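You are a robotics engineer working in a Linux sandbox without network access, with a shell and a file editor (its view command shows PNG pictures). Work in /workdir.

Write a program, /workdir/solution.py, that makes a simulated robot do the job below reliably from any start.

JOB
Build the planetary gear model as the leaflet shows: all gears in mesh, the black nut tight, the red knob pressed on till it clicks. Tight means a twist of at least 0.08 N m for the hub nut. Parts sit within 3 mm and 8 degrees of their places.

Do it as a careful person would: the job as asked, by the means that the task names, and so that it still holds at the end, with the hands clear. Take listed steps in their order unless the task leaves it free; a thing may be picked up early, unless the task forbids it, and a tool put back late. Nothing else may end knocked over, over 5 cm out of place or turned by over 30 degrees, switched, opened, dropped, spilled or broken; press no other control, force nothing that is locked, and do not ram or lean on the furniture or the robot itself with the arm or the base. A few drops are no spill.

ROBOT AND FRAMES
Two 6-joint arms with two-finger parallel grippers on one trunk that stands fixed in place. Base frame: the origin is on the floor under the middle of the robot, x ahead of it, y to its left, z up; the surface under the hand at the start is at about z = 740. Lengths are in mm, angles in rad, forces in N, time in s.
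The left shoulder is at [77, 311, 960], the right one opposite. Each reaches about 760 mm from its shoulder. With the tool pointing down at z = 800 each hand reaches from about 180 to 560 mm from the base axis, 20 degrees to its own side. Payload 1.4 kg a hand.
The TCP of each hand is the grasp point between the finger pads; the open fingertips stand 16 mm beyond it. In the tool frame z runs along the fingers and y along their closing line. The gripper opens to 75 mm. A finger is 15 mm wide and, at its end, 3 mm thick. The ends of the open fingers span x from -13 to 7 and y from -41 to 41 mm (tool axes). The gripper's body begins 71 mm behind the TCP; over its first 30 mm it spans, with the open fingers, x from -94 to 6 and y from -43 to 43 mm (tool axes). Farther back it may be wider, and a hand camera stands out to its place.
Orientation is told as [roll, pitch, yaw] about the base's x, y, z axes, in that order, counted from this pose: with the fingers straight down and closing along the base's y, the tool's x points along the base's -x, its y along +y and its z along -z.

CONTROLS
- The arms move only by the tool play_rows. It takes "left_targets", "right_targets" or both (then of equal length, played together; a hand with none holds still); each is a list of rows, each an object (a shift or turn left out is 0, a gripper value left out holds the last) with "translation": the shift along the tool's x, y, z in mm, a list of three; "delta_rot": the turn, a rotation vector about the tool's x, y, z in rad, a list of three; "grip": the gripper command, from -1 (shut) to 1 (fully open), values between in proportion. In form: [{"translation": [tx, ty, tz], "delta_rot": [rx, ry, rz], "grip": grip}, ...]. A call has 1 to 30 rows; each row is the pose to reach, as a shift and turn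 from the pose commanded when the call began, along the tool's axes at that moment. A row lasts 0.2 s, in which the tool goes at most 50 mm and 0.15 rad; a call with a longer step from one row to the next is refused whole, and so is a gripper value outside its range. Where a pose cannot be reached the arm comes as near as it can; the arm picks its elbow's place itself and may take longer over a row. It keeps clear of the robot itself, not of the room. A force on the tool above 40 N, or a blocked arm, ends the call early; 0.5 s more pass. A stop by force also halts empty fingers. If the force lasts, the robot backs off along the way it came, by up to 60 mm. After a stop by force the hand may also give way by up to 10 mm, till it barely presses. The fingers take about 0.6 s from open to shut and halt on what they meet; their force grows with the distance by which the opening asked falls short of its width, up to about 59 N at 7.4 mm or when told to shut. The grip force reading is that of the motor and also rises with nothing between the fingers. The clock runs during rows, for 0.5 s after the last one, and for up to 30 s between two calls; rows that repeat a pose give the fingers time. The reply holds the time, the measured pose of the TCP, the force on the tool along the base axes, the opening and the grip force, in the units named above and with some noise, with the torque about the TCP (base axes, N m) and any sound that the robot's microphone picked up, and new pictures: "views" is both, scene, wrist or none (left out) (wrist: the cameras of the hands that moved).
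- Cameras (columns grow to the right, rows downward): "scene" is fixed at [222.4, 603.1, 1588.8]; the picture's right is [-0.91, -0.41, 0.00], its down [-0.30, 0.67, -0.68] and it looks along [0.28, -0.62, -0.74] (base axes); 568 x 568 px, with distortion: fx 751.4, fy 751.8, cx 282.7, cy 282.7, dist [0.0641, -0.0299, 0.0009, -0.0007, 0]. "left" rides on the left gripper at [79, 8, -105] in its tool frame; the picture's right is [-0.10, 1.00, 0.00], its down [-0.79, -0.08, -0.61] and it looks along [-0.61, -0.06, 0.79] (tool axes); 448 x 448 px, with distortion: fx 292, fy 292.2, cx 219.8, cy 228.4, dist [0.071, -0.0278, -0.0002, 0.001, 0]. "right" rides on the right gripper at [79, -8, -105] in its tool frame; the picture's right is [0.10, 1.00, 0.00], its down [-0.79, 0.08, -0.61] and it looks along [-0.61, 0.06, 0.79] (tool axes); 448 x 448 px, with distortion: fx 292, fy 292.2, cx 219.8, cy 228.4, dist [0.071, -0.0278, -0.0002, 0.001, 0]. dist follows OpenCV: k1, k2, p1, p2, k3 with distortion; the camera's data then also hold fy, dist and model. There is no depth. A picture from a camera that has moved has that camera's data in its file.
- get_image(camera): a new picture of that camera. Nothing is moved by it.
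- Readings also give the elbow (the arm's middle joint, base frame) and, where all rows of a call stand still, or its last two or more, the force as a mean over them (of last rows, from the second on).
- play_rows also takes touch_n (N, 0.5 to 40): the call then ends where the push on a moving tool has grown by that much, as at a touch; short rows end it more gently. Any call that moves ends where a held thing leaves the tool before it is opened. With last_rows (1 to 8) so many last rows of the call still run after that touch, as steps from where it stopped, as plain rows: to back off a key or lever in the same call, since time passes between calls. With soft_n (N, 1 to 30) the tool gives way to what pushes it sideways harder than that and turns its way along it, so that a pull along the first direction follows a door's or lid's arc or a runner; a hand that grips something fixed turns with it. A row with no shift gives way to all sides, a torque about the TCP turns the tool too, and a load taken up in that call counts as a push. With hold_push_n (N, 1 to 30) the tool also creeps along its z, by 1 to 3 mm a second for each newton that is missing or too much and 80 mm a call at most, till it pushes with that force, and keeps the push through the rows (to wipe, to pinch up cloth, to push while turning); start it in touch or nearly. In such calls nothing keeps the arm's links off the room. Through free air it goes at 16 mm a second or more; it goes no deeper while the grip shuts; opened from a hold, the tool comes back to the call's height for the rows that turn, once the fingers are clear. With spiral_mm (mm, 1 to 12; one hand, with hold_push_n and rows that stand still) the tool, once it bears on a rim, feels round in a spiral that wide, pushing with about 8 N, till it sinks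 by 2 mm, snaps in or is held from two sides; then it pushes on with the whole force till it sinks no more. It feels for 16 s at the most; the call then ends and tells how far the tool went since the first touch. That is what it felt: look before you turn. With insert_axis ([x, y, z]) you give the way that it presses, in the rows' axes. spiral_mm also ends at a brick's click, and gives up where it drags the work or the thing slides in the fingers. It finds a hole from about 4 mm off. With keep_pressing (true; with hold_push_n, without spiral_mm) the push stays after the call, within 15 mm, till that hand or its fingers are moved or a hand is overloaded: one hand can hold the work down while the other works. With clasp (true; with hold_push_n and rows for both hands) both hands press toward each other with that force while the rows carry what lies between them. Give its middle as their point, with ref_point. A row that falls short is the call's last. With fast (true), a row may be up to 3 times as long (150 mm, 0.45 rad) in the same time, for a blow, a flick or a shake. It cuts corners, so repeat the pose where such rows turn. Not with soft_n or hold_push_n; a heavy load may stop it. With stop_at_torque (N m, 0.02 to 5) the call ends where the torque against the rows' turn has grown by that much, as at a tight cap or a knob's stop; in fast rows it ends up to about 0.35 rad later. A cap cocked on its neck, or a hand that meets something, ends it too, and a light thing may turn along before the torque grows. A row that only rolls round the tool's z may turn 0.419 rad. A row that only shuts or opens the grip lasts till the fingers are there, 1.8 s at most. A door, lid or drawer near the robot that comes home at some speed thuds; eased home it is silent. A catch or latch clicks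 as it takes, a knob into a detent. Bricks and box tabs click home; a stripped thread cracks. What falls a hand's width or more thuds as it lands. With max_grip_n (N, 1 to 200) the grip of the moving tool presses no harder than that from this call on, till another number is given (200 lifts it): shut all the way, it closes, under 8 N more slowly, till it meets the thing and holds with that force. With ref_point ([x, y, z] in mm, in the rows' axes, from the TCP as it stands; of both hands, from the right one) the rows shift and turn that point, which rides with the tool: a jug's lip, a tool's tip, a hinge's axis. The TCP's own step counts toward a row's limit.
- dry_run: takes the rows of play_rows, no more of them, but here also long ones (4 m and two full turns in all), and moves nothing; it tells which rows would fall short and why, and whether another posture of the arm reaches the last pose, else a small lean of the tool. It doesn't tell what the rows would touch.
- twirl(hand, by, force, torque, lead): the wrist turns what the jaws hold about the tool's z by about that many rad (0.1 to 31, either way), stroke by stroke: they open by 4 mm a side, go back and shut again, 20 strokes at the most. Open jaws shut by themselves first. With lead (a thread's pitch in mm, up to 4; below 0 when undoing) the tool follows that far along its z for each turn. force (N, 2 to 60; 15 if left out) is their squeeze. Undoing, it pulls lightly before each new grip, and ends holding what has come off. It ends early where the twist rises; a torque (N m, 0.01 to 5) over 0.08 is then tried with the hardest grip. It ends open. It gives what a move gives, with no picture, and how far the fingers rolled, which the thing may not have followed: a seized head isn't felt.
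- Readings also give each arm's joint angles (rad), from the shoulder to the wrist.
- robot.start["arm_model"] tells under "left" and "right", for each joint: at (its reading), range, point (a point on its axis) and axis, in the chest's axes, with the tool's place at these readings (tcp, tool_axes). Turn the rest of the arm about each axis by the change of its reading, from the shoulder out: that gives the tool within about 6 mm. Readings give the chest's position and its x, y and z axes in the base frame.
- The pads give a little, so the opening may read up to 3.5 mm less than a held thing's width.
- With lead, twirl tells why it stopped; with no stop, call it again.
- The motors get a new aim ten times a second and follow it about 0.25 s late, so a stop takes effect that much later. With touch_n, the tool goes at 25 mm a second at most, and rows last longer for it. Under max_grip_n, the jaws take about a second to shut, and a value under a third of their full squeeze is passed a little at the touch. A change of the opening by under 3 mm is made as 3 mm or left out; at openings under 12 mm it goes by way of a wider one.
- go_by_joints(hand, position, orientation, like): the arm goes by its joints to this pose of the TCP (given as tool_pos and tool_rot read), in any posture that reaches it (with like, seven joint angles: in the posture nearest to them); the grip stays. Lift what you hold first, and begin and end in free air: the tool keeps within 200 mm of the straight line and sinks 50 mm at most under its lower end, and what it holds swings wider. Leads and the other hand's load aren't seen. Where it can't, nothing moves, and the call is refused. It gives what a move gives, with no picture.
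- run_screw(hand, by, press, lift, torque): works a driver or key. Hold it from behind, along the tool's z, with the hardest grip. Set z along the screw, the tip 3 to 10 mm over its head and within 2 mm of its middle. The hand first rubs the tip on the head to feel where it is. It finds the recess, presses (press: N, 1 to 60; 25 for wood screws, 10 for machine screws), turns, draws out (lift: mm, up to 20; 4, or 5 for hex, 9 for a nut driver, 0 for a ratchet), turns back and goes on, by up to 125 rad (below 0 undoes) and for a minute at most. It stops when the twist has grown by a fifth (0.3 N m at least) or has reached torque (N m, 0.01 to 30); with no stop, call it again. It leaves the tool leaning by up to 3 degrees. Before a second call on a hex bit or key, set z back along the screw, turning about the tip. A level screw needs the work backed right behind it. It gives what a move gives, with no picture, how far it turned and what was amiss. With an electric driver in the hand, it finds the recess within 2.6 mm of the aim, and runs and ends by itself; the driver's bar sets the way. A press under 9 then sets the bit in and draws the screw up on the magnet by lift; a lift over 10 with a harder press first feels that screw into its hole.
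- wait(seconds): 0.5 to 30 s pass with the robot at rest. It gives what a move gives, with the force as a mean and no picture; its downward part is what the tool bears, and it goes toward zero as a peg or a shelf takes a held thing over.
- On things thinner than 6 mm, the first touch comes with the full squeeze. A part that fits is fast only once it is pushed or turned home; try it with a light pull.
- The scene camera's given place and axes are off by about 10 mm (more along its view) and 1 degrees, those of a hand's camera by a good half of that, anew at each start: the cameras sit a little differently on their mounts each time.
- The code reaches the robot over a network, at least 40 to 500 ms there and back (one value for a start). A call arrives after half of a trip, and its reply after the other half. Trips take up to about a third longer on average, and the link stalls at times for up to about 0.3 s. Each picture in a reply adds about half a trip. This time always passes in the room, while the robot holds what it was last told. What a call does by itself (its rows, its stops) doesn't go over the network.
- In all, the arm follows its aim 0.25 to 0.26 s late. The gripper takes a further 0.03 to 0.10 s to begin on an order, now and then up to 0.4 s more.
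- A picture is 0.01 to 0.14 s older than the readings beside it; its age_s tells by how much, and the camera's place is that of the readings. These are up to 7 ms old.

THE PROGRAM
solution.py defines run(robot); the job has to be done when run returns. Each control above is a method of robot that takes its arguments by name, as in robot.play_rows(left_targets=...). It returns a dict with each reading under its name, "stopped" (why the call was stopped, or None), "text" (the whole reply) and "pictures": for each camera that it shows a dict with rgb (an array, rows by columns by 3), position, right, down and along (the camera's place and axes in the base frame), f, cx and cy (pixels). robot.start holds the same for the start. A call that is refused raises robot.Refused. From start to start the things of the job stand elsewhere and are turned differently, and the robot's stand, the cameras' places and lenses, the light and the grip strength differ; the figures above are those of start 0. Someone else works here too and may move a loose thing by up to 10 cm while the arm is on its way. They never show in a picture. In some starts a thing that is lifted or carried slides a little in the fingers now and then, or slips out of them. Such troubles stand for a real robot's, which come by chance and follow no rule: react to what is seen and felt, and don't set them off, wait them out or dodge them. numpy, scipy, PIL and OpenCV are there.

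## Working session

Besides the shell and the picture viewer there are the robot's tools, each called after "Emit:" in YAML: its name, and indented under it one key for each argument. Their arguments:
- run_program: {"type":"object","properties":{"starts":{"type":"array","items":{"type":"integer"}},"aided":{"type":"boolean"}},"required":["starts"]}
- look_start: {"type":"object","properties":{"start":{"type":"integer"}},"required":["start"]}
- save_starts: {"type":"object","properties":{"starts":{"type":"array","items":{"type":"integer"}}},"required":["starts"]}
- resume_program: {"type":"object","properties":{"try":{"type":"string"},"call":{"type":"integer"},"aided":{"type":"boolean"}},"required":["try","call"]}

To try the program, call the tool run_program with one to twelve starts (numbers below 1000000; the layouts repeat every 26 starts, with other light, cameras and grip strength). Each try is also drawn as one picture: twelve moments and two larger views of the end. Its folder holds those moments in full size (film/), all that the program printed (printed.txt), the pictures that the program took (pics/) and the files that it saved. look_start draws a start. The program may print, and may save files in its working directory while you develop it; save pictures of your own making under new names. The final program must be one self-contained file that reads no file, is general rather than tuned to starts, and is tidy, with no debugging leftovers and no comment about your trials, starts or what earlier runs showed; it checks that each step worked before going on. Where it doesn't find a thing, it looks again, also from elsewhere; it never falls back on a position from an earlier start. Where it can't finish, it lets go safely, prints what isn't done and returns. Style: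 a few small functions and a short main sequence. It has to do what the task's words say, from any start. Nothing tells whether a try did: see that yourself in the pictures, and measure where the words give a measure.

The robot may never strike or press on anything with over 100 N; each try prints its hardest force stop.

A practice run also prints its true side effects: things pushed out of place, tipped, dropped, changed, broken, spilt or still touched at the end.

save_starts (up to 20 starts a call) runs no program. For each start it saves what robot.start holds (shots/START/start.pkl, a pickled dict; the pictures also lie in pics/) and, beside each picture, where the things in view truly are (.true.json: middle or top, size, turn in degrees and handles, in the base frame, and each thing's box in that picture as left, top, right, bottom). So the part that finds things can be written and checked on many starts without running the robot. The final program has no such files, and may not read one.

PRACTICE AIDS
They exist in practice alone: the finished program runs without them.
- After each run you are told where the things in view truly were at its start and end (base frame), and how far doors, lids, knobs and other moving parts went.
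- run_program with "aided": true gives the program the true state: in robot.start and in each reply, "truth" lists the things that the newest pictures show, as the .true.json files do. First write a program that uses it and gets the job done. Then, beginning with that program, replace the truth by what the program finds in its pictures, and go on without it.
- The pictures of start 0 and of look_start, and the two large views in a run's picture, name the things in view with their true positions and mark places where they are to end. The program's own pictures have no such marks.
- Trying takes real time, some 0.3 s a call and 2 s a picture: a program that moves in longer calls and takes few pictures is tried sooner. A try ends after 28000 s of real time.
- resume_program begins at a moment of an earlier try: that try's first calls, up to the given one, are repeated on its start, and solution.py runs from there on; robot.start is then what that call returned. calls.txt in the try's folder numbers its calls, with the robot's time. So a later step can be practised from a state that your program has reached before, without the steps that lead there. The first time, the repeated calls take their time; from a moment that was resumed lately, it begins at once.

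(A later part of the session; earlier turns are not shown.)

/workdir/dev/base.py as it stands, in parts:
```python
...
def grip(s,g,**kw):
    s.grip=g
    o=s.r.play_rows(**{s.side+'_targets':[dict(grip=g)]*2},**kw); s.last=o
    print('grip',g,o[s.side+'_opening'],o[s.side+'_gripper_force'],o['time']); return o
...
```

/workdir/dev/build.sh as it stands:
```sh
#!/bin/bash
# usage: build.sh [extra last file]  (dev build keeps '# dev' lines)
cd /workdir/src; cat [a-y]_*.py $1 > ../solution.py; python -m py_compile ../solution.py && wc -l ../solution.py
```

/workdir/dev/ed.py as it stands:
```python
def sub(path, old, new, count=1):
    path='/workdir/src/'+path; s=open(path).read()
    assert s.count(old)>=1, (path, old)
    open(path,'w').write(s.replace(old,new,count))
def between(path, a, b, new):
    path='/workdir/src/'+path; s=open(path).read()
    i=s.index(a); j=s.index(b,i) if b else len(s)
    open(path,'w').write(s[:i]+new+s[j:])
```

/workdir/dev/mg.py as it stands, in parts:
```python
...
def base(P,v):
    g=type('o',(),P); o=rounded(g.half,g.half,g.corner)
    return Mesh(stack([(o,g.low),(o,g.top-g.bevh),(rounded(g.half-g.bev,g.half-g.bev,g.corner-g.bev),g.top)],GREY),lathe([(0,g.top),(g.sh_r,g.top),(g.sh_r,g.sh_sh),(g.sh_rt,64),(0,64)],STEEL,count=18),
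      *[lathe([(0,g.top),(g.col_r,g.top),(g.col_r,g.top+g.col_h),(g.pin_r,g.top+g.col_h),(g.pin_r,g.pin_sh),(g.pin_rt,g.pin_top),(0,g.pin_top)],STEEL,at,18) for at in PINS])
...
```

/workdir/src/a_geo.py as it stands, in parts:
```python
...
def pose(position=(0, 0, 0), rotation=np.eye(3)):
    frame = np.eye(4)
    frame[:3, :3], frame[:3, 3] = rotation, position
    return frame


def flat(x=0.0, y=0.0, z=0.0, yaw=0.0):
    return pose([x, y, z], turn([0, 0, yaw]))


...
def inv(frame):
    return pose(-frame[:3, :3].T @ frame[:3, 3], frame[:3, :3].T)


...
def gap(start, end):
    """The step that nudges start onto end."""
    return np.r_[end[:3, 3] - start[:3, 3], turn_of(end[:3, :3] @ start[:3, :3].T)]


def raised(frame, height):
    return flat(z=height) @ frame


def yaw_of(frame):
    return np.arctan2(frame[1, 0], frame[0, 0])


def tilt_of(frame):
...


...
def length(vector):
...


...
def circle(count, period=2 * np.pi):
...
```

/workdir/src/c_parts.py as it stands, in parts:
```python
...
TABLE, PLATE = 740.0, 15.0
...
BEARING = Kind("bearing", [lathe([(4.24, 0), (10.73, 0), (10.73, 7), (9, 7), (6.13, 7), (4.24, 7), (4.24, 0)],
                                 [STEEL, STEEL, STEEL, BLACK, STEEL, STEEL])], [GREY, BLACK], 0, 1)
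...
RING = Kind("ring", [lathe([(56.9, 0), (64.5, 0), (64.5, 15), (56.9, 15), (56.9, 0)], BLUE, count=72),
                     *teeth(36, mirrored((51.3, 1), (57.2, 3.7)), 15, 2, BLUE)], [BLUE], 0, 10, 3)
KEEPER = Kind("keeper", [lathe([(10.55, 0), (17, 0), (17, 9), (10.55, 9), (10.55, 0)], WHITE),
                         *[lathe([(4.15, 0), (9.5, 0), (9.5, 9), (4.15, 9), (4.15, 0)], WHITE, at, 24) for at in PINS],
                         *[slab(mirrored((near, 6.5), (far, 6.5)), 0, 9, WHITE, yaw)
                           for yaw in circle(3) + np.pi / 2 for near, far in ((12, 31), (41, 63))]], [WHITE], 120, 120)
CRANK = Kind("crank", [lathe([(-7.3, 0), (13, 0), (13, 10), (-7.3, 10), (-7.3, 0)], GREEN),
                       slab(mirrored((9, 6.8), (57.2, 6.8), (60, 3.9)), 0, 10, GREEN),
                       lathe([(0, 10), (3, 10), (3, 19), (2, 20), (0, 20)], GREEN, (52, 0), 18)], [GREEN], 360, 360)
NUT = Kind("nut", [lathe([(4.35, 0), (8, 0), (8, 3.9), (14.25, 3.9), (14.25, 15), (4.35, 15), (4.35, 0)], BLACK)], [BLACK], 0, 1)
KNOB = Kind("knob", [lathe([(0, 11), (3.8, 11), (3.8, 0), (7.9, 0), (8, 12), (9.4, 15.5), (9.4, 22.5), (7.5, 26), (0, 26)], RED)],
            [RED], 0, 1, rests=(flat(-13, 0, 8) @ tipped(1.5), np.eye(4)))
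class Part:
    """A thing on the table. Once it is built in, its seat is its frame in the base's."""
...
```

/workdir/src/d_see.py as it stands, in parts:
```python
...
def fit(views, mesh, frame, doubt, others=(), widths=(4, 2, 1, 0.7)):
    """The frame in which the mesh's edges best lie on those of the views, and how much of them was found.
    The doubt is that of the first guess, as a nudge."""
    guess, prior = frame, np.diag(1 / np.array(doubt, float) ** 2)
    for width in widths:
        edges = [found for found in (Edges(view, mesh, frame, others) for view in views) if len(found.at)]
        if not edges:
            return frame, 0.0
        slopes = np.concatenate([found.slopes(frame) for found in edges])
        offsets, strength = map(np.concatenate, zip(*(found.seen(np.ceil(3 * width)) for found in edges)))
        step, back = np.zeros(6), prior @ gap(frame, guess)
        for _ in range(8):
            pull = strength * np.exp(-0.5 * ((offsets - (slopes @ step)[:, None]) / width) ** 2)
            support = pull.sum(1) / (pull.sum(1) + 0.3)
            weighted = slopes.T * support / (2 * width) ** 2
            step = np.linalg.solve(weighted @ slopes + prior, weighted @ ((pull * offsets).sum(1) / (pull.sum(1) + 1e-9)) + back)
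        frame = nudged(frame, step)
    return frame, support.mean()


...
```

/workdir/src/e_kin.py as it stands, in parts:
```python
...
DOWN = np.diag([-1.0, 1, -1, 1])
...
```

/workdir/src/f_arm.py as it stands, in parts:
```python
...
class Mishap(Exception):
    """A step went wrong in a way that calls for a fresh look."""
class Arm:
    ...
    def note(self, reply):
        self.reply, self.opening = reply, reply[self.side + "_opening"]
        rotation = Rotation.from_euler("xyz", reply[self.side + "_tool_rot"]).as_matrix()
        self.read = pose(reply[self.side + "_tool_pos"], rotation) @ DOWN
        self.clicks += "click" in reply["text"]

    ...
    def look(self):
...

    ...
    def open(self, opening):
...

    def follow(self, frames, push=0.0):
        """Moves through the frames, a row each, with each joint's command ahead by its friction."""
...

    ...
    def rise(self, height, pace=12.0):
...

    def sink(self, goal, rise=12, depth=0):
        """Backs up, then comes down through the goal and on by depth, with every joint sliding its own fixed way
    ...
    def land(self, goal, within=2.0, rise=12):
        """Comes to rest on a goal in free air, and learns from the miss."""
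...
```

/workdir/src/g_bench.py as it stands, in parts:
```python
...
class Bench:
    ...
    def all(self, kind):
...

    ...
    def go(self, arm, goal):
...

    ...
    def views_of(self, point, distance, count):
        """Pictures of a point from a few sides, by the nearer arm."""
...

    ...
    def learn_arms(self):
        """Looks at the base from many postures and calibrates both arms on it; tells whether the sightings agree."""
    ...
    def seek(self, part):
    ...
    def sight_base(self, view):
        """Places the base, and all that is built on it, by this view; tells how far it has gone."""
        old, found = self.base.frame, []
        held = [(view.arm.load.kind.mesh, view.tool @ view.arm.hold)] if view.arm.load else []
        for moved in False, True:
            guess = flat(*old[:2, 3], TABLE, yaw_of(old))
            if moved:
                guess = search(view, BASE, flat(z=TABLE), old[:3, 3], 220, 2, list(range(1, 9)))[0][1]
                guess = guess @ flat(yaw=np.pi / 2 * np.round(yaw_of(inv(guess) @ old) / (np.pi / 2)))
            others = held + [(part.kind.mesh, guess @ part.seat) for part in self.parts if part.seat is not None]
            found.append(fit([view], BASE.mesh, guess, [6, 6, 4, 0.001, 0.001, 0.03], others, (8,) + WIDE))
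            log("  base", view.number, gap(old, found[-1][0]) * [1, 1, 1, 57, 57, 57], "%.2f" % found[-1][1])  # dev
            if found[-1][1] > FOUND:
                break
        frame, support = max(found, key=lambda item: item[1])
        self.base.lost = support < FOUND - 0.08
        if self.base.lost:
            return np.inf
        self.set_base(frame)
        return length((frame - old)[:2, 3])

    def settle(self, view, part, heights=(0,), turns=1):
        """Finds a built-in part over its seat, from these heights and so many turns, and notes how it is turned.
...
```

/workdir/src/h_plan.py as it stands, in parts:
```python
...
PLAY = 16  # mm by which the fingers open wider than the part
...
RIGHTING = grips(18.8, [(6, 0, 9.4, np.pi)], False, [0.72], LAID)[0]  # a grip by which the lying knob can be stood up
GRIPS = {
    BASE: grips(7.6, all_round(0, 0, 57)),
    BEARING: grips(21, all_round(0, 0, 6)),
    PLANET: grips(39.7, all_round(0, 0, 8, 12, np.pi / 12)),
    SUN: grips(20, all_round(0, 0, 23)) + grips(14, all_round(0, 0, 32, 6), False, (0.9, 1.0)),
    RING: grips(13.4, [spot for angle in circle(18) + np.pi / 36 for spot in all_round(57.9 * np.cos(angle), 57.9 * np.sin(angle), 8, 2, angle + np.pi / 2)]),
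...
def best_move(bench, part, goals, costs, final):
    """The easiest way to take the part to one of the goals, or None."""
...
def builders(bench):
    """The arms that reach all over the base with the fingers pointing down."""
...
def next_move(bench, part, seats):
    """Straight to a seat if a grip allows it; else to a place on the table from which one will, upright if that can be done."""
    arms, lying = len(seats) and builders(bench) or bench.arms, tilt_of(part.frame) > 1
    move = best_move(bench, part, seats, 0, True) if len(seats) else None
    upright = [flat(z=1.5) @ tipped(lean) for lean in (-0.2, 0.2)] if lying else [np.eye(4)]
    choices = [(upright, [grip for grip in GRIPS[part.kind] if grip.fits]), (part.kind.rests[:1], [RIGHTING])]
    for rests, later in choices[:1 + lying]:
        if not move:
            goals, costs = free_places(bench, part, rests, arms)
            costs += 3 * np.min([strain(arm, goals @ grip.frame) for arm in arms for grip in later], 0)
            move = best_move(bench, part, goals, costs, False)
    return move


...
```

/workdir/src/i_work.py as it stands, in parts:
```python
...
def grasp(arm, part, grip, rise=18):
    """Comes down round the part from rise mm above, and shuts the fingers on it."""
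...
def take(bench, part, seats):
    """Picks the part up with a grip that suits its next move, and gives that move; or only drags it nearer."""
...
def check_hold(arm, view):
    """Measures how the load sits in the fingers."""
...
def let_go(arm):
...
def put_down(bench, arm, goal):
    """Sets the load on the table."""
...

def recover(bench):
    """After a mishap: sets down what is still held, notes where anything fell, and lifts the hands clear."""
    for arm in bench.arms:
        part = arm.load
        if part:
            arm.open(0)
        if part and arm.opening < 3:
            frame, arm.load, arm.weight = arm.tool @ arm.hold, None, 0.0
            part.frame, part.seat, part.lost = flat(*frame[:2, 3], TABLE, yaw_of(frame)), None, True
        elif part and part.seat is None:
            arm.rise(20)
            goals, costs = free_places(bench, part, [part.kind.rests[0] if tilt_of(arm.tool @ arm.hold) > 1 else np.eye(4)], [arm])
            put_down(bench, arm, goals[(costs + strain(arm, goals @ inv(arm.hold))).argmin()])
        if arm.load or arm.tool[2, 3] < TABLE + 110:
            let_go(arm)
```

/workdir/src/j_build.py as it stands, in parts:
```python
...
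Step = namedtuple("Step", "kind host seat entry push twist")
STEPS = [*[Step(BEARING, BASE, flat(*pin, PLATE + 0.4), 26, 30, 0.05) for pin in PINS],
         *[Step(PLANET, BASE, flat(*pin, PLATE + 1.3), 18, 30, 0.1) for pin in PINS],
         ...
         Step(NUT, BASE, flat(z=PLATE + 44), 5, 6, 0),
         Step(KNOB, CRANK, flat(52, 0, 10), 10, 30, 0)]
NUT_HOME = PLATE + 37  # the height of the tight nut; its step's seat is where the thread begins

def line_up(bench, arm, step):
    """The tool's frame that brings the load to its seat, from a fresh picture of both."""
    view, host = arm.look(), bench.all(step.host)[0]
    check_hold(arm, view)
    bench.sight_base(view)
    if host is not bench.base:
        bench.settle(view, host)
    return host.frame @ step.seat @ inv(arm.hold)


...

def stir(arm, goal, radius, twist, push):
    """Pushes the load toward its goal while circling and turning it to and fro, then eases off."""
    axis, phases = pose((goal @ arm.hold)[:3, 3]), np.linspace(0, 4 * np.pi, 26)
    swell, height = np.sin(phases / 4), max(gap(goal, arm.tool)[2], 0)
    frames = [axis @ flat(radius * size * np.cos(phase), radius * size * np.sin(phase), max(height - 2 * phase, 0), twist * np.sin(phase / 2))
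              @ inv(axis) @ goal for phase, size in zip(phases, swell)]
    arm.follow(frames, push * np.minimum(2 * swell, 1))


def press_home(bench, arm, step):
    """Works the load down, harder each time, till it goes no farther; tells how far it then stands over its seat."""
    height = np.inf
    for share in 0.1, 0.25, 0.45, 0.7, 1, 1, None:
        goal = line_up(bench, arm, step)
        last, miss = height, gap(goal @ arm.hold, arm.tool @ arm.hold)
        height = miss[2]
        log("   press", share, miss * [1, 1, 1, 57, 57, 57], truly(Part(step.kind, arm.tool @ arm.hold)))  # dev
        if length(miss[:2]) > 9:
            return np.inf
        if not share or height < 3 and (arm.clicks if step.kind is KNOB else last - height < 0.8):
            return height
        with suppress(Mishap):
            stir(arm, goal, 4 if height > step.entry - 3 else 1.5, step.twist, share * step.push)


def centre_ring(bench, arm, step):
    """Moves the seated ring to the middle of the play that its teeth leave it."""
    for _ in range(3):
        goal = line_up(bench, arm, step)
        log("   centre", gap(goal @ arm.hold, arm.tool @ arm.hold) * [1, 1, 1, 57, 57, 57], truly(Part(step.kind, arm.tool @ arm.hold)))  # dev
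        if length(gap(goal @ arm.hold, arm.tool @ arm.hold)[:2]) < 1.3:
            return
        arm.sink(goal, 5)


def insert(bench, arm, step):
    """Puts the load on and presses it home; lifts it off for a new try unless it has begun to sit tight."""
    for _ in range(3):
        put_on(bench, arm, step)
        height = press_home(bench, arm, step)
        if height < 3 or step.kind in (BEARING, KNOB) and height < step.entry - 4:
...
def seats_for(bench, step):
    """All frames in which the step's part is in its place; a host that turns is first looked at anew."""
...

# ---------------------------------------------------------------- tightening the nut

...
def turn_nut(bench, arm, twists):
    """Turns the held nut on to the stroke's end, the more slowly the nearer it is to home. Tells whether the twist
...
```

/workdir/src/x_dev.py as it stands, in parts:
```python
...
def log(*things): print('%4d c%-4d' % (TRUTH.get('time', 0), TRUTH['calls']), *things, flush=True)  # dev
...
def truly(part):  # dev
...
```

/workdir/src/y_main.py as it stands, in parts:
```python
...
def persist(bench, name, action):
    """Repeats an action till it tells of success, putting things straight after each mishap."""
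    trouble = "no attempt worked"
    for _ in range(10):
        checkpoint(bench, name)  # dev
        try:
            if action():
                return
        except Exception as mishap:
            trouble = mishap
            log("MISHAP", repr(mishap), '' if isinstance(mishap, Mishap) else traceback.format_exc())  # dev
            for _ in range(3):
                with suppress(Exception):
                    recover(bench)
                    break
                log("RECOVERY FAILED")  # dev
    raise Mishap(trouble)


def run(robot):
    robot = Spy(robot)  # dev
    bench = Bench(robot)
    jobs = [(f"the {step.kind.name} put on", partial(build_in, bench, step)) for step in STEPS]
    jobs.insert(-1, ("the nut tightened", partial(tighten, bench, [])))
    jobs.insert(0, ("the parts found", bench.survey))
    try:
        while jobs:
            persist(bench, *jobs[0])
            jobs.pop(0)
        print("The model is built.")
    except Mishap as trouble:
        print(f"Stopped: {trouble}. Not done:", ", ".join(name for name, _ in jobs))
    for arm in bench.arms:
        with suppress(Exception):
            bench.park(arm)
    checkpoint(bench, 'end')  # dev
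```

View /workdir/view/a.png

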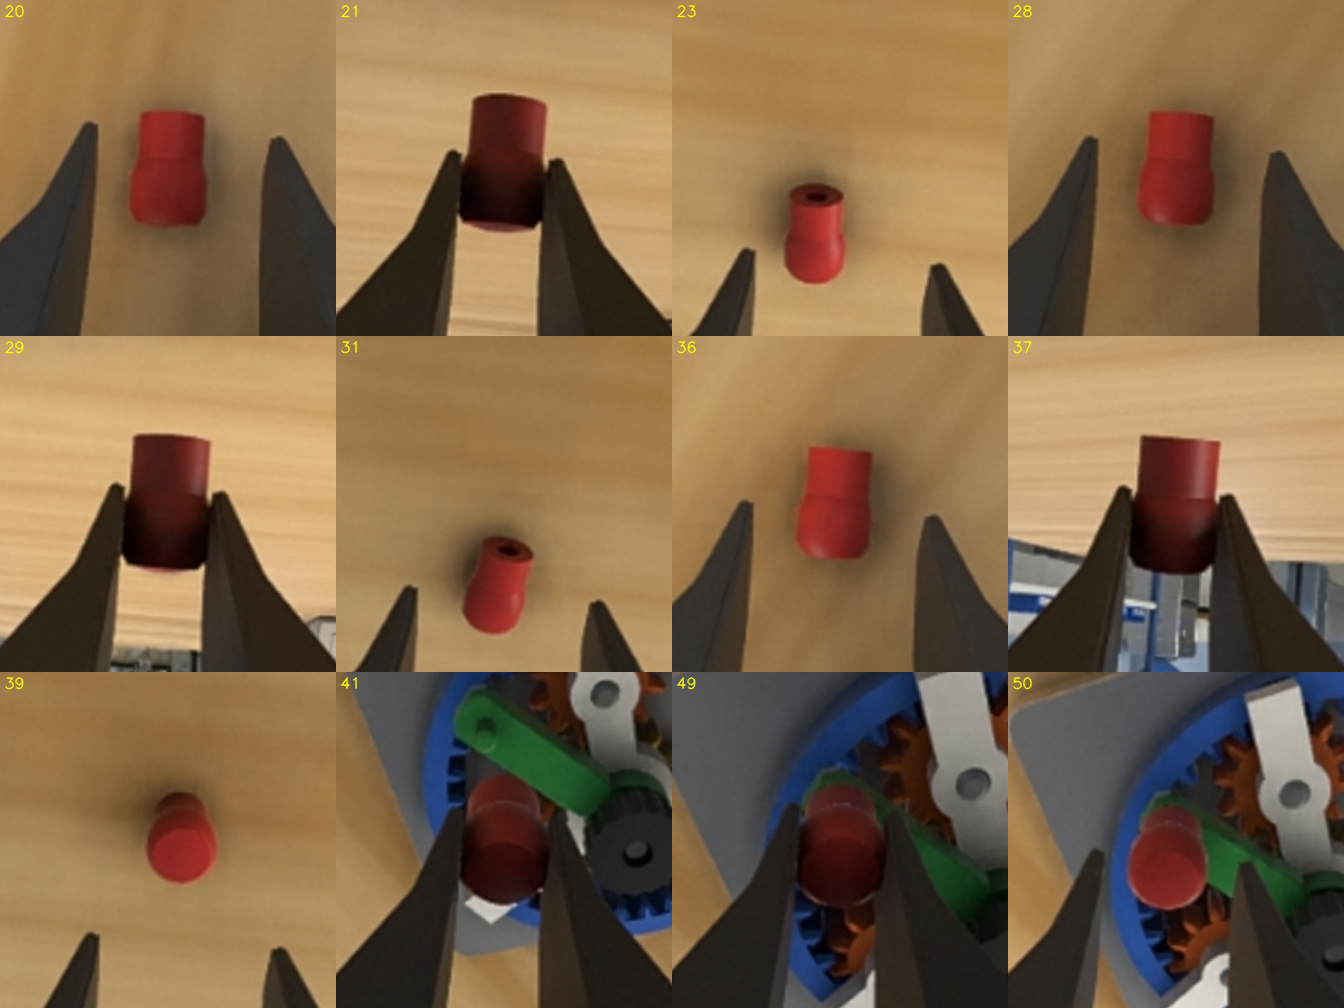

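```bash
cd /workdir/dev && python - <<'E'
from ed import *
between('j_build.py','def line_up(bench, arm, step):','# ---------------------------------------------------------------- tightening','''def stir(arm, goal, radius, twist, push):
    """Pushes the load toward its goal while circling and turning it to and fro, then eases off."""
    axis, phases = pose((goal @ arm.hold)[:3, 3]), np.linspace(0, 4 * np.pi, 26)
    swell, height = np.sin(phases / 4), max(gap(goal, arm.tool)[2], 0)
    frames = [axis @ flat(radius * size * np.cos(phase), radius * size * np.sin(phase), max(height - 2 * phase, 0), twist * np.sin(phase / 2))
              @ inv(axis) @ goal for phase, size in zip(phases, swell)]
    arm.follow(frames, push * np.minimum(2 * swell, 1))


class Fitting:
    """One step of the leaflet, and how far it has got."""

    def __init__(self, bench, step):
        self.bench, self.step, self.seat, self.arm, self.part = bench, step, step.seat, None, None

    @property
    def host(self):
        return self.bench.all(self.step.host)[0]

    @property
    def clicked(self):
        return any(arm.clicks for arm in self.bench.arms)

    def sight(self, view, turns=1):
        """Finds the base in the view, and how the host is turned on it."""
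        self.bench.sight_base(view)
        if self.host is not self.bench.base:
            self.bench.settle(view, self.host, turns=turns)

    def note_seat(self):
        self.part.seat = inv(self.bench.base.frame) @ self.host.frame @ self.seat

    def line_up(self):
        """From a fresh picture: the tool's frame that brings the load to its seat, and how far the load is off it."""
        view = self.arm.look()
        check_hold(self.arm, view)
        self.sight(view)
        seat = self.host.frame @ self.seat
        return seat @ inv(self.arm.hold), gap(seat, self.arm.tool @ self.arm.hold)

    def put_on(self):
        """Lines the load up over its seat, and lowers it onto its host."""
        arm, entry, goal = self.arm, self.step.entry, self.host.frame @ self.seat @ inv(self.arm.hold)
        for _ in range(4):
            self.bench.go(arm, raised(goal, entry + 32))
            goal, miss = self.line_up()
            if length(miss[:2]) < 12 and not self.bench.base.lost:
                arm.land(raised(goal, entry + 9), within=2.5)
                goal, miss = self.line_up()
                if length(miss[:2]) < 6 and not self.bench.base.lost:
                    return arm.sink(raised(goal, entry), depth=min(entry, 12))
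        raise Mishap("the base isn't where it was")

    def press_home(self):
        """Works the load down, harder each time, till it goes no farther; tells how far it then stands over its seat."""
        step, height = self.step, np.inf
        for share in 0.1, 0.25, 0.45, 0.7, 1, 1, None:
            goal, miss = self.line_up()
            last, height = height, miss[2]
            log("   press", share, miss * [1, 1, 1, 57, 57, 57], truly(Part(step.kind, self.arm.tool @ self.arm.hold)))  # dev
            if length(miss[:2]) > 9:
                return np.inf
            if not share or height < 3 and (self.clicked if step.kind is KNOB else last - height < 0.8):
                return height
            with suppress(Mishap):
                stir(self.arm, goal, 4 if height > step.entry - 3 else 1.5, step.twist, share * step.push)

    def centre_ring(self):
        """Moves the seated ring to the middle of the play that its teeth leave it."""
        for _ in range(3):
            goal, miss = self.line_up()
            log("   centre", miss * [1, 1, 1, 57, 57, 57], truly(Part(RING, self.arm.tool @ self.arm.hold)))  # dev
            if length(miss[:2]) < 1.3:
                return
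            self.arm.sink(goal, 5)

    def insert(self):
        """Puts the load on and presses it home; lifts it off for a new try unless it has begun to sit tight."""
        for _ in range(3):
            self.put_on()
            self.note_seat()
            height = self.press_home()
            if height < 3 or self.step.kind in (BEARING, KNOB) and height < self.step.entry - 4:
                return
            self.part.seat = None
            self.arm.rise(self.step.entry + 15 - min(height, self.step.entry), pace=6)
        raise Mishap(f"the {self.step.kind.name} doesn't go on")

    def seats(self):
        """All frames in which the part is in its place; a host that can turn is first looked at anew."""
        if self.host is not self.bench.base:
            for view in self.bench.views_of(self.host.centre, 190, 1):
                self.sight(view, 18 if self.host.kind is CRANK else 6)
        return self.step.seat @ np.array([flat(yaw=yaw) for yaw in circle({KEEPER: 3, CRANK: 6}.get(self.step.kind, 24))])

    def bring(self):
        """Takes a part of the step's kind and puts it in; or only brings it nearer to that. Tells whether it is in."""
        bench = self.bench
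        part = min((part for part in bench.all(self.step.kind) if part.seat is None),
                   key=lambda part: length(part.centre - bench.base.centre) + 1000 * part.lost)
        if part.lost:
            bench.seek(part)
        seats, host = self.seats(), self.host.frame
        move = take(bench, part, host @ seats)
        if not move or not move.final:
            return move and put_down(bench, move.arm, move.goal)
        self.arm, self.part, self.seat = move.arm, part, inv(host) @ move.goal
        for arm in bench.arms:
            arm.clicks = 0
        self.insert()
        if part.kind is RING:
            self.centre_ring()
        if part.kind is NUT:
            turn_nut(bench, self.arm, [])
        let_go(self.arm)
        return True

    def views(self):
        """Pictures of the part on its seat: from where the hand is, then from other sides."""
        yield self.arm.look()
        yield from self.bench.views_of(self.part.centre, 170 + self.part.kind.radius, 2)

    def check(self):
        """Tells whether the part sits home. Presses it again if it stands proud; gives it up if it isn't there."""
        bench, part, lowest = self.bench, self.part, np.inf
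        for view in self.views():
            self.sight(view)
            self.note_seat()
            lowest = min(lowest, bench.settle(view, part, (0, 6, 12), part.kind.twins))
            if lowest < 3 and (self.clicked or part.kind is not KNOB):
                return True
        if lowest == np.inf:
            part.frame, part.seat, part.lost = flat(*part.frame[:2, 3], TABLE), None, True
            raise Mishap(f"the {part.kind.name} isn't on its seat")
        part.frame = raised(bench.base.frame @ part.seat, lowest)
        self.arm, grip = best_move(bench, part, part.frame[None], 0, True)[:2]
        self.seat = inv(self.host.frame) @ bench.base.frame @ part.seat
        self.arm.open(grip.width + PLAY)
        bench.go(self.arm, raised(part.frame @ grip.frame, 20))
        grasp(self.arm, part, grip)
        self.press_home()
        let_go(self.arm)
        return False

    def attempt(self):
        if self.bench.base.lost:
            self.bench.seek(self.bench.base)
        if self.part and self.part.seat is not None:
            return self.check()
        if not builders(self.bench) and self.step.kind is not KNOB:
            return shift_base(self.bench)
        return self.bring() and self.check()


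''')
sub('i_work.py','''def recover(bench):''','''def shift_base(bench):
    """Carries the base by its shaft to where an arm can build on it, and calibrates the arms there."""
    move = take(bench, bench.base, [])
    if move:
        put_down(bench, move.arm, move.goal)
        bench.learn_arms()


def recover(bench):''')
sub('i_work.py','''            frame, arm.load, arm.weight = arm.tool @ arm.hold, None, 0.0
            part.frame, part.seat, part.lost = flat(*frame[:2, 3], TABLE, yaw_of(frame)), None, True
''','''            frame, arm.load, arm.weight = arm.tool @ arm.hold, None, 0.0
            part.frame, part.lost = flat(*frame[:2, 3], TABLE, yaw_of(frame)), part.seat is None
''')
sub('g_bench.py','others = held + [(part.kind.mesh, guess @ part.seat) for part in self.parts if part.seat is not None]','others = held + [(part.kind.mesh, guess @ part.seat) for part in self.parts if part.seat is not None and part is not view.arm.load]')
sub('f_arm.py','self.clicks += "click" in reply["text"]','self.clicks += "snap" in reply["text"] or "click" in reply["text"]')
sub('d_see.py','return frame, support.mean()','return frame, support.sum() / max(len(support), 40)')
between('h_plan.py','    upright = [flat(z=1.5)','    for rests, later','''    choices = [([np.eye(4)], [grip for grip in GRIPS[part.kind] if grip.fits]), (part.kind.rests[:1], [RIGHTING])]
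''')
sub('j_build.py','26, 30, 0.05)','26, 32, 0.05)')
sub('j_build.py','flat(52, 0, 10), 10, 30, 0)','flat(52, 0, 10), 10, 32, 0)')
sub('y_main.py','partial(build_in, bench, step)) for step','Fitting(bench, step).attempt) for step')
sub('y_main.py','for _ in range(10):','for _ in range(12):')
E
./build.sh; cat tp.py; sed -i 's/\[a-x\]_/[a-x]_/' lib.py
```

```text
1574 ../solution.py
import sys,json; sys.path.insert(0,'dev')
from lib import *
import lib
quiet=len(sys.argv)<2
if quiet: lib.log=lambda *a:None
NAMES={'gear base':BASE,'ball bearing':BEARING,'planet gear':PLANET,'sun gear':SUN,'ring gear':RING,'three-armed keeper':KEEPER,'crank arm':CRANK,'hub nut':NUT,'crank knob':KNOB}
class R: pass
def layout(n,rng=None):
    T={}
    for f in glob.glob(f'/workdir/shots/{n}/pics/*.true.json'):
        d=json.load(open(f)); d=d if isinstance(d,list) else d.get('things',d)
        for t in d: T[(t['name'],tuple(t['centre']))]=t
    r=R(); r.start=pickle.load(open(f'/workdir/shots/{n}/start.pkl','rb'))
    b=Bench(r); b.table=np.zeros(Relief.SHAPE,np.uint8); b.table[90:,150:1220]=1
    for t in T.values():
        k=NAMES.get(t['name'])
        if k is None: continue
        c=np.array(t['centre']); yaw=np.radians(t['yaw']) if rng is None else rng.uniform(0,6.3)
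        f=flat(yaw=yaw)@k.rests[0]; f=flat(*(c-carry(f,k.middle))[:2],t['foot_top_z'][0] if k is BEARING else TABLE)@f
        if k is BEARING and t['tilt']>5: f[2,3]=748.5
        b.parts.append(Part(k,f))
    b.base=b.all(BASE)[0]
    return b
for n in ([int(a) for a in sys.argv[1:]] or range(26)):
  for rng in None,np.random.default_rng(n):
    b=layout(n,rng); out=['%s'%b.base.centre[:2].round()]; t=time.time()
    try:
        if not builders(b):
            m=next_move(b,b.base,[]); b.set_base(m.goal); out.append('base->%s'%m.goal[:2,3].round())
        out.append('/'.join(a.side[0] for a in builders(b)))
        for st in STEPS:
            loose=[p for p in b.all(st.kind) if p.seat is None]
            if not loose: out.append('(%s missing)'%st.kind.name); 
            if not loose and st.kind in(SUN,CRANK): break
            if not loose: continue
            p=min(loose,key=lambda p:length(p.centre-b.base.centre)); w=st.kind.name[:2]+':'
            for k in range(5):
                m=next_move(b,p,seats_for(b,st))
                if not m:
                    a,f,g=best_drag(b,p); p.frame=g@inv(f)@p.frame; w+='drag%d'%(10*tilt_of(f@DOWN)+.5); continue
                w+=m.arm.side[0].upper()+'%d'%(10*tilt_of(p.frame@m.grip.frame@DOWN)+.5)
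                p.frame=m.goal if tilt_of(m.goal)>1 or m.final else flat(*m.goal[:2,3],TABLE,yaw_of(m.goal))
                if m.final: p.seat=inv(b.base.frame)@m.goal; break
            else: w+='LOOP'
            out.append(w)
    except Exception as e: out.append('FAIL %s at %s'%(e,p.centre))
    print(n,' '.join(out),'%.0fs'%(time.time()-t),flush=True)
```

```bash
cd /workdir/dev && python - <<'E'
from ed import *
sub('j_build.py','''        self.seat = inv(self.host.frame) @ bench.base.frame @ part.seat
''','')
s=open('tp.py').read()
s=s.replace("m=next_move(b,p,seats_for(b,st))","m=next_move(b,p,b.all(st.host)[0].frame@st.seat@np.array([flat(yaw=y) for y in circle({KEEPER:3,CRANK:6}.get(st.kind,24))]))")
s=s.replace("+'%d'%(10*tilt_of(p.frame@m.grip.frame@DOWN)+.5)","+'%d'%(10*tilt_of(p.frame@m.grip.frame@DOWN)+.5)+('' if p.kind is not KNOB else '>%d'%(10*tilt_of(m.goal@m.grip.frame@DOWN)+.5))")
open('tp.py','w').write(s)
E
./build.sh; cd /workdir; timeout 560 python dev/tp.py 2>&1 | cut -c1-220
```

```text
1573 ../solution.py
0 [521. -78.] base->[330.  40.] r/l be:L0 be:L0 be:L0 pl:L0 pl:L0 pl:R8L0 su:L5L0 ri:R0 ke:L3 cr:R0R0 nu:R0 kn:R0>0R7>8R0>0 4s
0 [521. -78.] base->[330.  40.] r/l be:L0 be:L0 be:L0 pl:L0 pl:L0 pl:R8L0 su:L5L0 ri:R0 ke:L3 cr:L0 nu:R0 kn:R6>9R0>0 3s
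1 [ 354. -185.] r be:R0 be:R3 be:L0R0 pl:R0 pl:R6R0 pl:L0R0 su:L0R0 ri:R0 ke:L5R0 cr:R8R0 nu:R5R0 kn:R8>7R0>0 5s
1 [ 354. -185.] r be:R0 be:R3 be:L3 pl:R0 pl:R6R0 pl:L3 su:L0R0 ri:R0 ke:L5R0 cr:drag7R6R0 nu:R5R0 kn:R7>8R0>0 4s
2 [ 355. -198.] r be:L0R0 be:L0R0 be:L0R0 pl:R0 pl:L0R0 pl:R8R0 su:R0 ri:R0 ke:L5R0 cr:R0 nu:R5R0 kn:R0>0R7>8R0>0 5s
2 [ 355. -198.] r be:L0R0 be:L0R0 be:L0R0 pl:R0 pl:L0R0 pl:R8R0 su:R0 ri:R0 ke:L5R0 cr:R3 nu:R5R0 kn:R0>0R7>8R0>0 5s
3 [327.  45.] l be:L0 be:L0 be:L0 pl:R6L0 pl:L0 pl:L5L0 su:L5L0 ri:R0 ke:L0 cr:L0L0 nu:R0 kn:R6>9L0>0 3s
3 [327.  45.] l be:L0 be:L0 be:L0 pl:R6L0 pl:L0 pl:L5L0 su:L5L0 ri:R0 ke:L0 cr:L0L0 nu:R0 kn:L7>8L0>0 3s
4 [562.  -8.] base->[390. 400.] l be:L0 be:L0 be:L0 pl:L0 pl:L0 pl:L0 su:L0 ri:R0L0 ke:L3 cr:L3 nu:R0L0 kn:R6>9L0>0 3s
4 [562.  -8.] base->[390. 400.] l be:L0 be:L0 be:L0 pl:L0 pl:L0 pl:L0 su:L0 ri:R0L0 ke:L3 cr:L0 nu:R0L0 kn:R8>7L0>0 3s
5 [ 388. -272.] r be:R3 be:L0R0 be:L0R0 pl:R0 pl:R0 pl:L0R0 su:R0 ri:R7R0 ke:L5R0 cr:R3 nu:R0 kn:R8>7R0>0 4s
5 [ 388. -272.] r be:R0 be:L0R0 be:L0R0 pl:R0 pl:R0 pl:L0R0 su:R0 ri:R7R0 ke:L5R0 cr:R3 nu:R0 kn:R8>7R0>0 3s
6 [635.  28.] base->[390. 360.] l be:L0 be:L0 be:L0 pl:L0 pl:L7L0 pl:L0 su:L0 ri:R0L0 ke:L5L0 cr:R0L0 nu:L0 kn:R8>7L0>0 3s
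6 [635.  28.] base->[390. 360.] l be:L0 be:L0 be:L0 pl:L0 pl:L7L0 pl:L0 su:L0 ri:R0L0 ke:L6L0 cr:R0L0 nu:L0 kn:R3>3L7>8L0>0 4s
7 [629.  42.] base->[ 410. -380.] r be:L0R0 be:L0R0 be:L0R0 pl:R0 pl:L3R0 pl:L5R0 su:L0R0 ri:R0 ke:L0R0 cr:R0 nu:R0 kn:L8>7R0>0 5s
7 [629.  42.] base->[ 390. -400.] r be:L0R0 be:L0R0 be:L0R0 pl:R0 pl:L3R0 pl:L5R0 su:L0R0 ri:R0 ke:L0R0 cr:R0 nu:R0 kn:L8>7R0>0 5s
8 [ 529. -158.] base->[330. 220.] l be:L0 be:L0 be:L0 pl:L0 pl:L0 pl:drag7R6L0 su:L0 ri:R0L0 ke:L3 cr:R0L0 nu:R0L0 kn:R7>8L0>0 4s
8 [ 529. -158.] base->[330. 220.] l be:L0 be:L0 be:L0 pl:L0 pl:L0 pl:drag7R6L0 su:L0 ri:R0L0 ke:L3 cr:R0L0 nu:R0L0 kn:R7>8L0>0 4s
9 [607. -52.] base->[430. 380.] l be:L0 be:L0 be:L0 pl:L0 pl:L0 pl:R0L0 su:L0 ri:R0L0 ke:L5L0 cr:R3L0 nu:R0L0 kn:R7>8L0>0 4s
9 [607. -52.] base->[430. 380.] l be:L0 be:L0 be:L0 pl:L0 pl:L0 pl:R0L0 su:L0 ri:R0L0 ke:L5L0 cr:R3L0 nu:R0L0 kn:R0>0L7>8L0>0 4s
10 [386. -43.] r be:L0 be:L0 be:L0 pl:R0 pl:L3 pl:drag8L7R0 su:L0 ri:R0 ke:L3 cr:R0 nu:R0 kn:R6>9R0>0 2s
10 [386. -43.] r be:L0 be:L0 be:L0 pl:R0 pl:L0 pl:drag8L7R0 su:L0 ri:R0 ke:L3 cr:R0 nu:R0 kn:R7>8R0>0 2s
11 [ 591. -135.] base->[350. 240.] l be:L0 be:L0 be:L0 pl:L0 pl:L0 pl:L0 su:drag8L7L0 ri:R0L0 ke:L5L0 cr:R0L0 nu:R0L0 kn:R7>8L0>0 4s
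11 [ 591. -135.] base->[350. 240.] l be:L0 be:L0 be:L0 pl:L0 pl:L0 pl:L0 su:L9L0 ri:R0L0 ke:L5L0 cr:R0L0 nu:R0L0 kn:R7>8L0>0 4s
12 [587.  63.] base->[370. 400.] l be:L0 be:L0 be:L0 pl:L0 pl:L0 pl:L3 su:L0 ri:R0L0 ke:L0 cr:R0L0 nu:R0L0 kn:R8>7L0>0 3s
12 [587.  63.] base->[370. 400.] l be:L0 be:L0 be:L0 pl:L0 pl:L0 pl:L3 su:L0 ri:R0L0 ke:L0 cr:R0L0 nu:R0L0 kn:R0>0L7>8L0>0 4s
13 [527. -44.] base->[330. 100.] l be:L0 be:L0 be:L0 pl:L0 pl:L0 pl:L6L0 su:L6L0 ri:R0 ke:L0 cr:R8L0 nu:R0 kn:L2>2L7>8L0>0 3s
13 [527. -44.] base->[330. 100.] l be:L0 be:L0 be:L0 pl:L0 pl:L0 pl:L6L0 su:L6L0 ri:R0 ke:L0 cr:R8L0 nu:R0 kn:L0>0L7>8L0>0 4s
14 [ 602. -103.] base->[330. 400.] l be:L0 be:L0 be:L0 pl:L0 pl:L0 pl:R0L0 su:L0 ri:R0L0 ke:L3 cr:R5L0 nu:L0 kn:L8>7L0>0 3s
14 [ 602. -103.] base->[330. 400.] l be:L0 be:L0 be:L0 pl:L0 pl:L0 pl:R0L0 su:L0 ri:R0L0 ke:L3 cr:R5L0 nu:L0 kn:R8>7L0>0 3s
15 [330.  13.] r/l be:L0 be:L0 be:L0 pl:L0 pl:L0 pl:drag9L7L0 su:L5L0 ri:R5R0 ke:L0 cr:R0 nu:R5R0 kn:R7>8R0>0 4s
15 [330.  13.] r/l be:L0 be:L0 be:L0 pl:L0 pl:L0 pl:drag9L7L0 su:L5L0 ri:R5R0 ke:L3 cr:R0 nu:R5R0 kn:R7>8R0>0 4s
16 [ 551. -186.] base->[330.  40.] r/l be:L0 be:L0 be:L0 pl:R0 pl:L6L0 pl:R7L0 su:L0 ri:R0 ke:L3 cr:R0 nu:R0 kn:R7>8R0>0 3s
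16 [ 551. -186.] base->[330.  40.] r/l be:L0 be:L0 be:L0 pl:R0 pl:L6L0 pl:R7L0 su:L0 ri:R0 ke:L3 cr:R0 nu:R0 kn:R0>0R7>8R0>0 4s
17 [ 356. -206.] r be:R3 be:L0R0 be:L0R0 pl:L0R0 pl:R8R0 pl:drag9L7R0 su:L5R0 ri:R0 ke:L0R0 cr:R5R0 nu:R0 kn:R8>7R0>0 5s
17 [ 356. -206.] r be:R0 be:L0R0 be:L0R0 pl:L0R0 pl:R8R0 pl:drag9L7R0 su:L5R0 ri:R0 ke:L0R0 cr:R5R0 nu:R0 kn:R0>0R0>0R7>8R0>0 6s
18 [455. -80.] base->[ 410. -380.] r be:L0R0 be:L0R0 be:L0R0 pl:R3 pl:L0R0 pl:L8R0 su:L7R0 ri:R7R0 ke:L5R0 cr:R0R0 nu:R0 kn:L0>0R7>8R0>0 6s
18 [455. -80.] base->[ 410. -380.] r be:L0R0 be:L0R0 be:L0R0 pl:R0 pl:L3R0 pl:L8R0 su:L7R0 ri:R7R0 ke:L5R0 cr:R0 nu:R0 kn:L0>0R7>8R0>0 5s
19 [ 539. -188.] base->[330.   0.] r/l be:L0 be:L0 be:L0 pl:L0 pl:L5L0 (planet missing) su:L8L0 ri:R0 ke:L6L0 cr:R0 nu:R0 kn:R7>8R0>0 3s
19 [ 539. -188.] base->[330.   0.] r/l be:L0 be:L0 be:L0 pl:L0 pl:L5L0 (planet missing) su:L9L0 ri:R0 ke:L5L0 cr:R0 nu:R0 kn:R7>8R0>0 3s
20 [428. -72.] r be:L0 be:L0R0 be:L0 pl:R5R0 pl:R8R0 pl:drag8L7R0 su:L3 ri:R0 ke:L5R0 cr:R0 nu:R0 kn:R7>8R0>0 3s
20 [428. -72.] r be:L0 be:L0R0 be:L0 pl:R5R0 pl:R8R0 pl:drag8L7R0 su:L3 ri:R0 ke:L3 cr:R0 nu:R0 kn:R7>8R0>0 3s
21 [ 317. -180.] base->[ 330. -220.] r be:R0 be:R0 be:L0R0 pl:R0 pl:R7R0 pl:L0R0 su:R0 ri:R0 ke:L5R0 cr:R3 nu:R0 kn:R4>4R7>8R0>0 3s
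21 [ 317. -180.] r be:R0 be:R0 be:L0R0 pl:R0 pl:R7R0 pl:L0R0 su:R0 ri:R0 ke:L5R0 cr:R0 nu:R0 kn:R4>4R6>9R0>0 3s
22 [401.  51.] l be:L0 be:L0 be:L0 pl:L6L0 pl:L8L0 pl:L6L0 su:L0 ri:R6L0 ke:L3 cr:L0L0 nu:R0 kn:R7>8L0>0 3s
22 [401.  51.] l be:L0 be:L0 be:L0 pl:L6L0 pl:L8L0 pl:L6L0 su:L0 ri:R5L0 ke:L3 cr:L0L0 nu:R0 kn:L7>8L0>0 3s
23 [525.  -2.] base->[ 410. -380.] r be:L0R0 be:L0R0 be:L0R0 pl:drag8R7R0 pl:R0 pl:L5R0 su:L0R0 ri:R0 ke:L3R0 cr:R0 nu:R0 kn:L8>7R0>0 4s
23 [525.  -2.] base->[ 410. -380.] r be:L0R0 be:L0R0 be:L0R0 pl:drag8R7R0 pl:R0 pl:L5R0 su:L0R0 ri:R0 ke:L3R0 cr:R0 nu:R0 kn:R0>0R7>8R0>0 5s
24 [569. -79.] base->[ 350. -420.] r be:L0R0 be:L0R0 be:L0R0 pl:R0 pl:R0 pl:L0R0 su:L5R0 ri:R0 ke:L5R0 cr:R0 nu:R0 kn:R0>0R0>0R7>8R0>0 5s
24 [569. -79.] base->[ 350. -420.] r be:L0R0 be:L0R0 be:L0R0 pl:R0 pl:R0 pl:L0R0 su:L5R0 ri:R0 ke:L5R0 cr:R0 nu:R0 kn:R0>0R0>0R7>8R0>0 5s
25 [ 581. -114.] base->[ 370. -400.] r be:R0 be:R3 be:L0R0 pl:R6R0 pl:R0 pl:L6R0 su:R0 ri:R5R0 ke:L3R0 cr:R3 nu:R0 kn:R0>0R7>8R0>0 4s
25 [ 581. -114.] base->[ 390. -400.] r be:R0 be:R3 be:L0R0 pl:R6R0 pl:R0 pl:L6R0 su:R0 ri:R5R0 ke:L3R0 cr:R0 nu:R0 kn:R8>7R0>0 3s
```

```bash
cd /workdir; (setsid nohup bash -c 'while true; do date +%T; free -m | sed -n 2p; ps -eo pcpu,rss,etimes,args --sort=-rss | head -8 | cut -c1-110; sleep 300; done' > /tmp/mon.txt 2>&1 &) ; df -h /workdir | tail -1; du -sh runs
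```

```text
/dev/vda        252G  2.9G   79G   4% /
1.2G	runs
```

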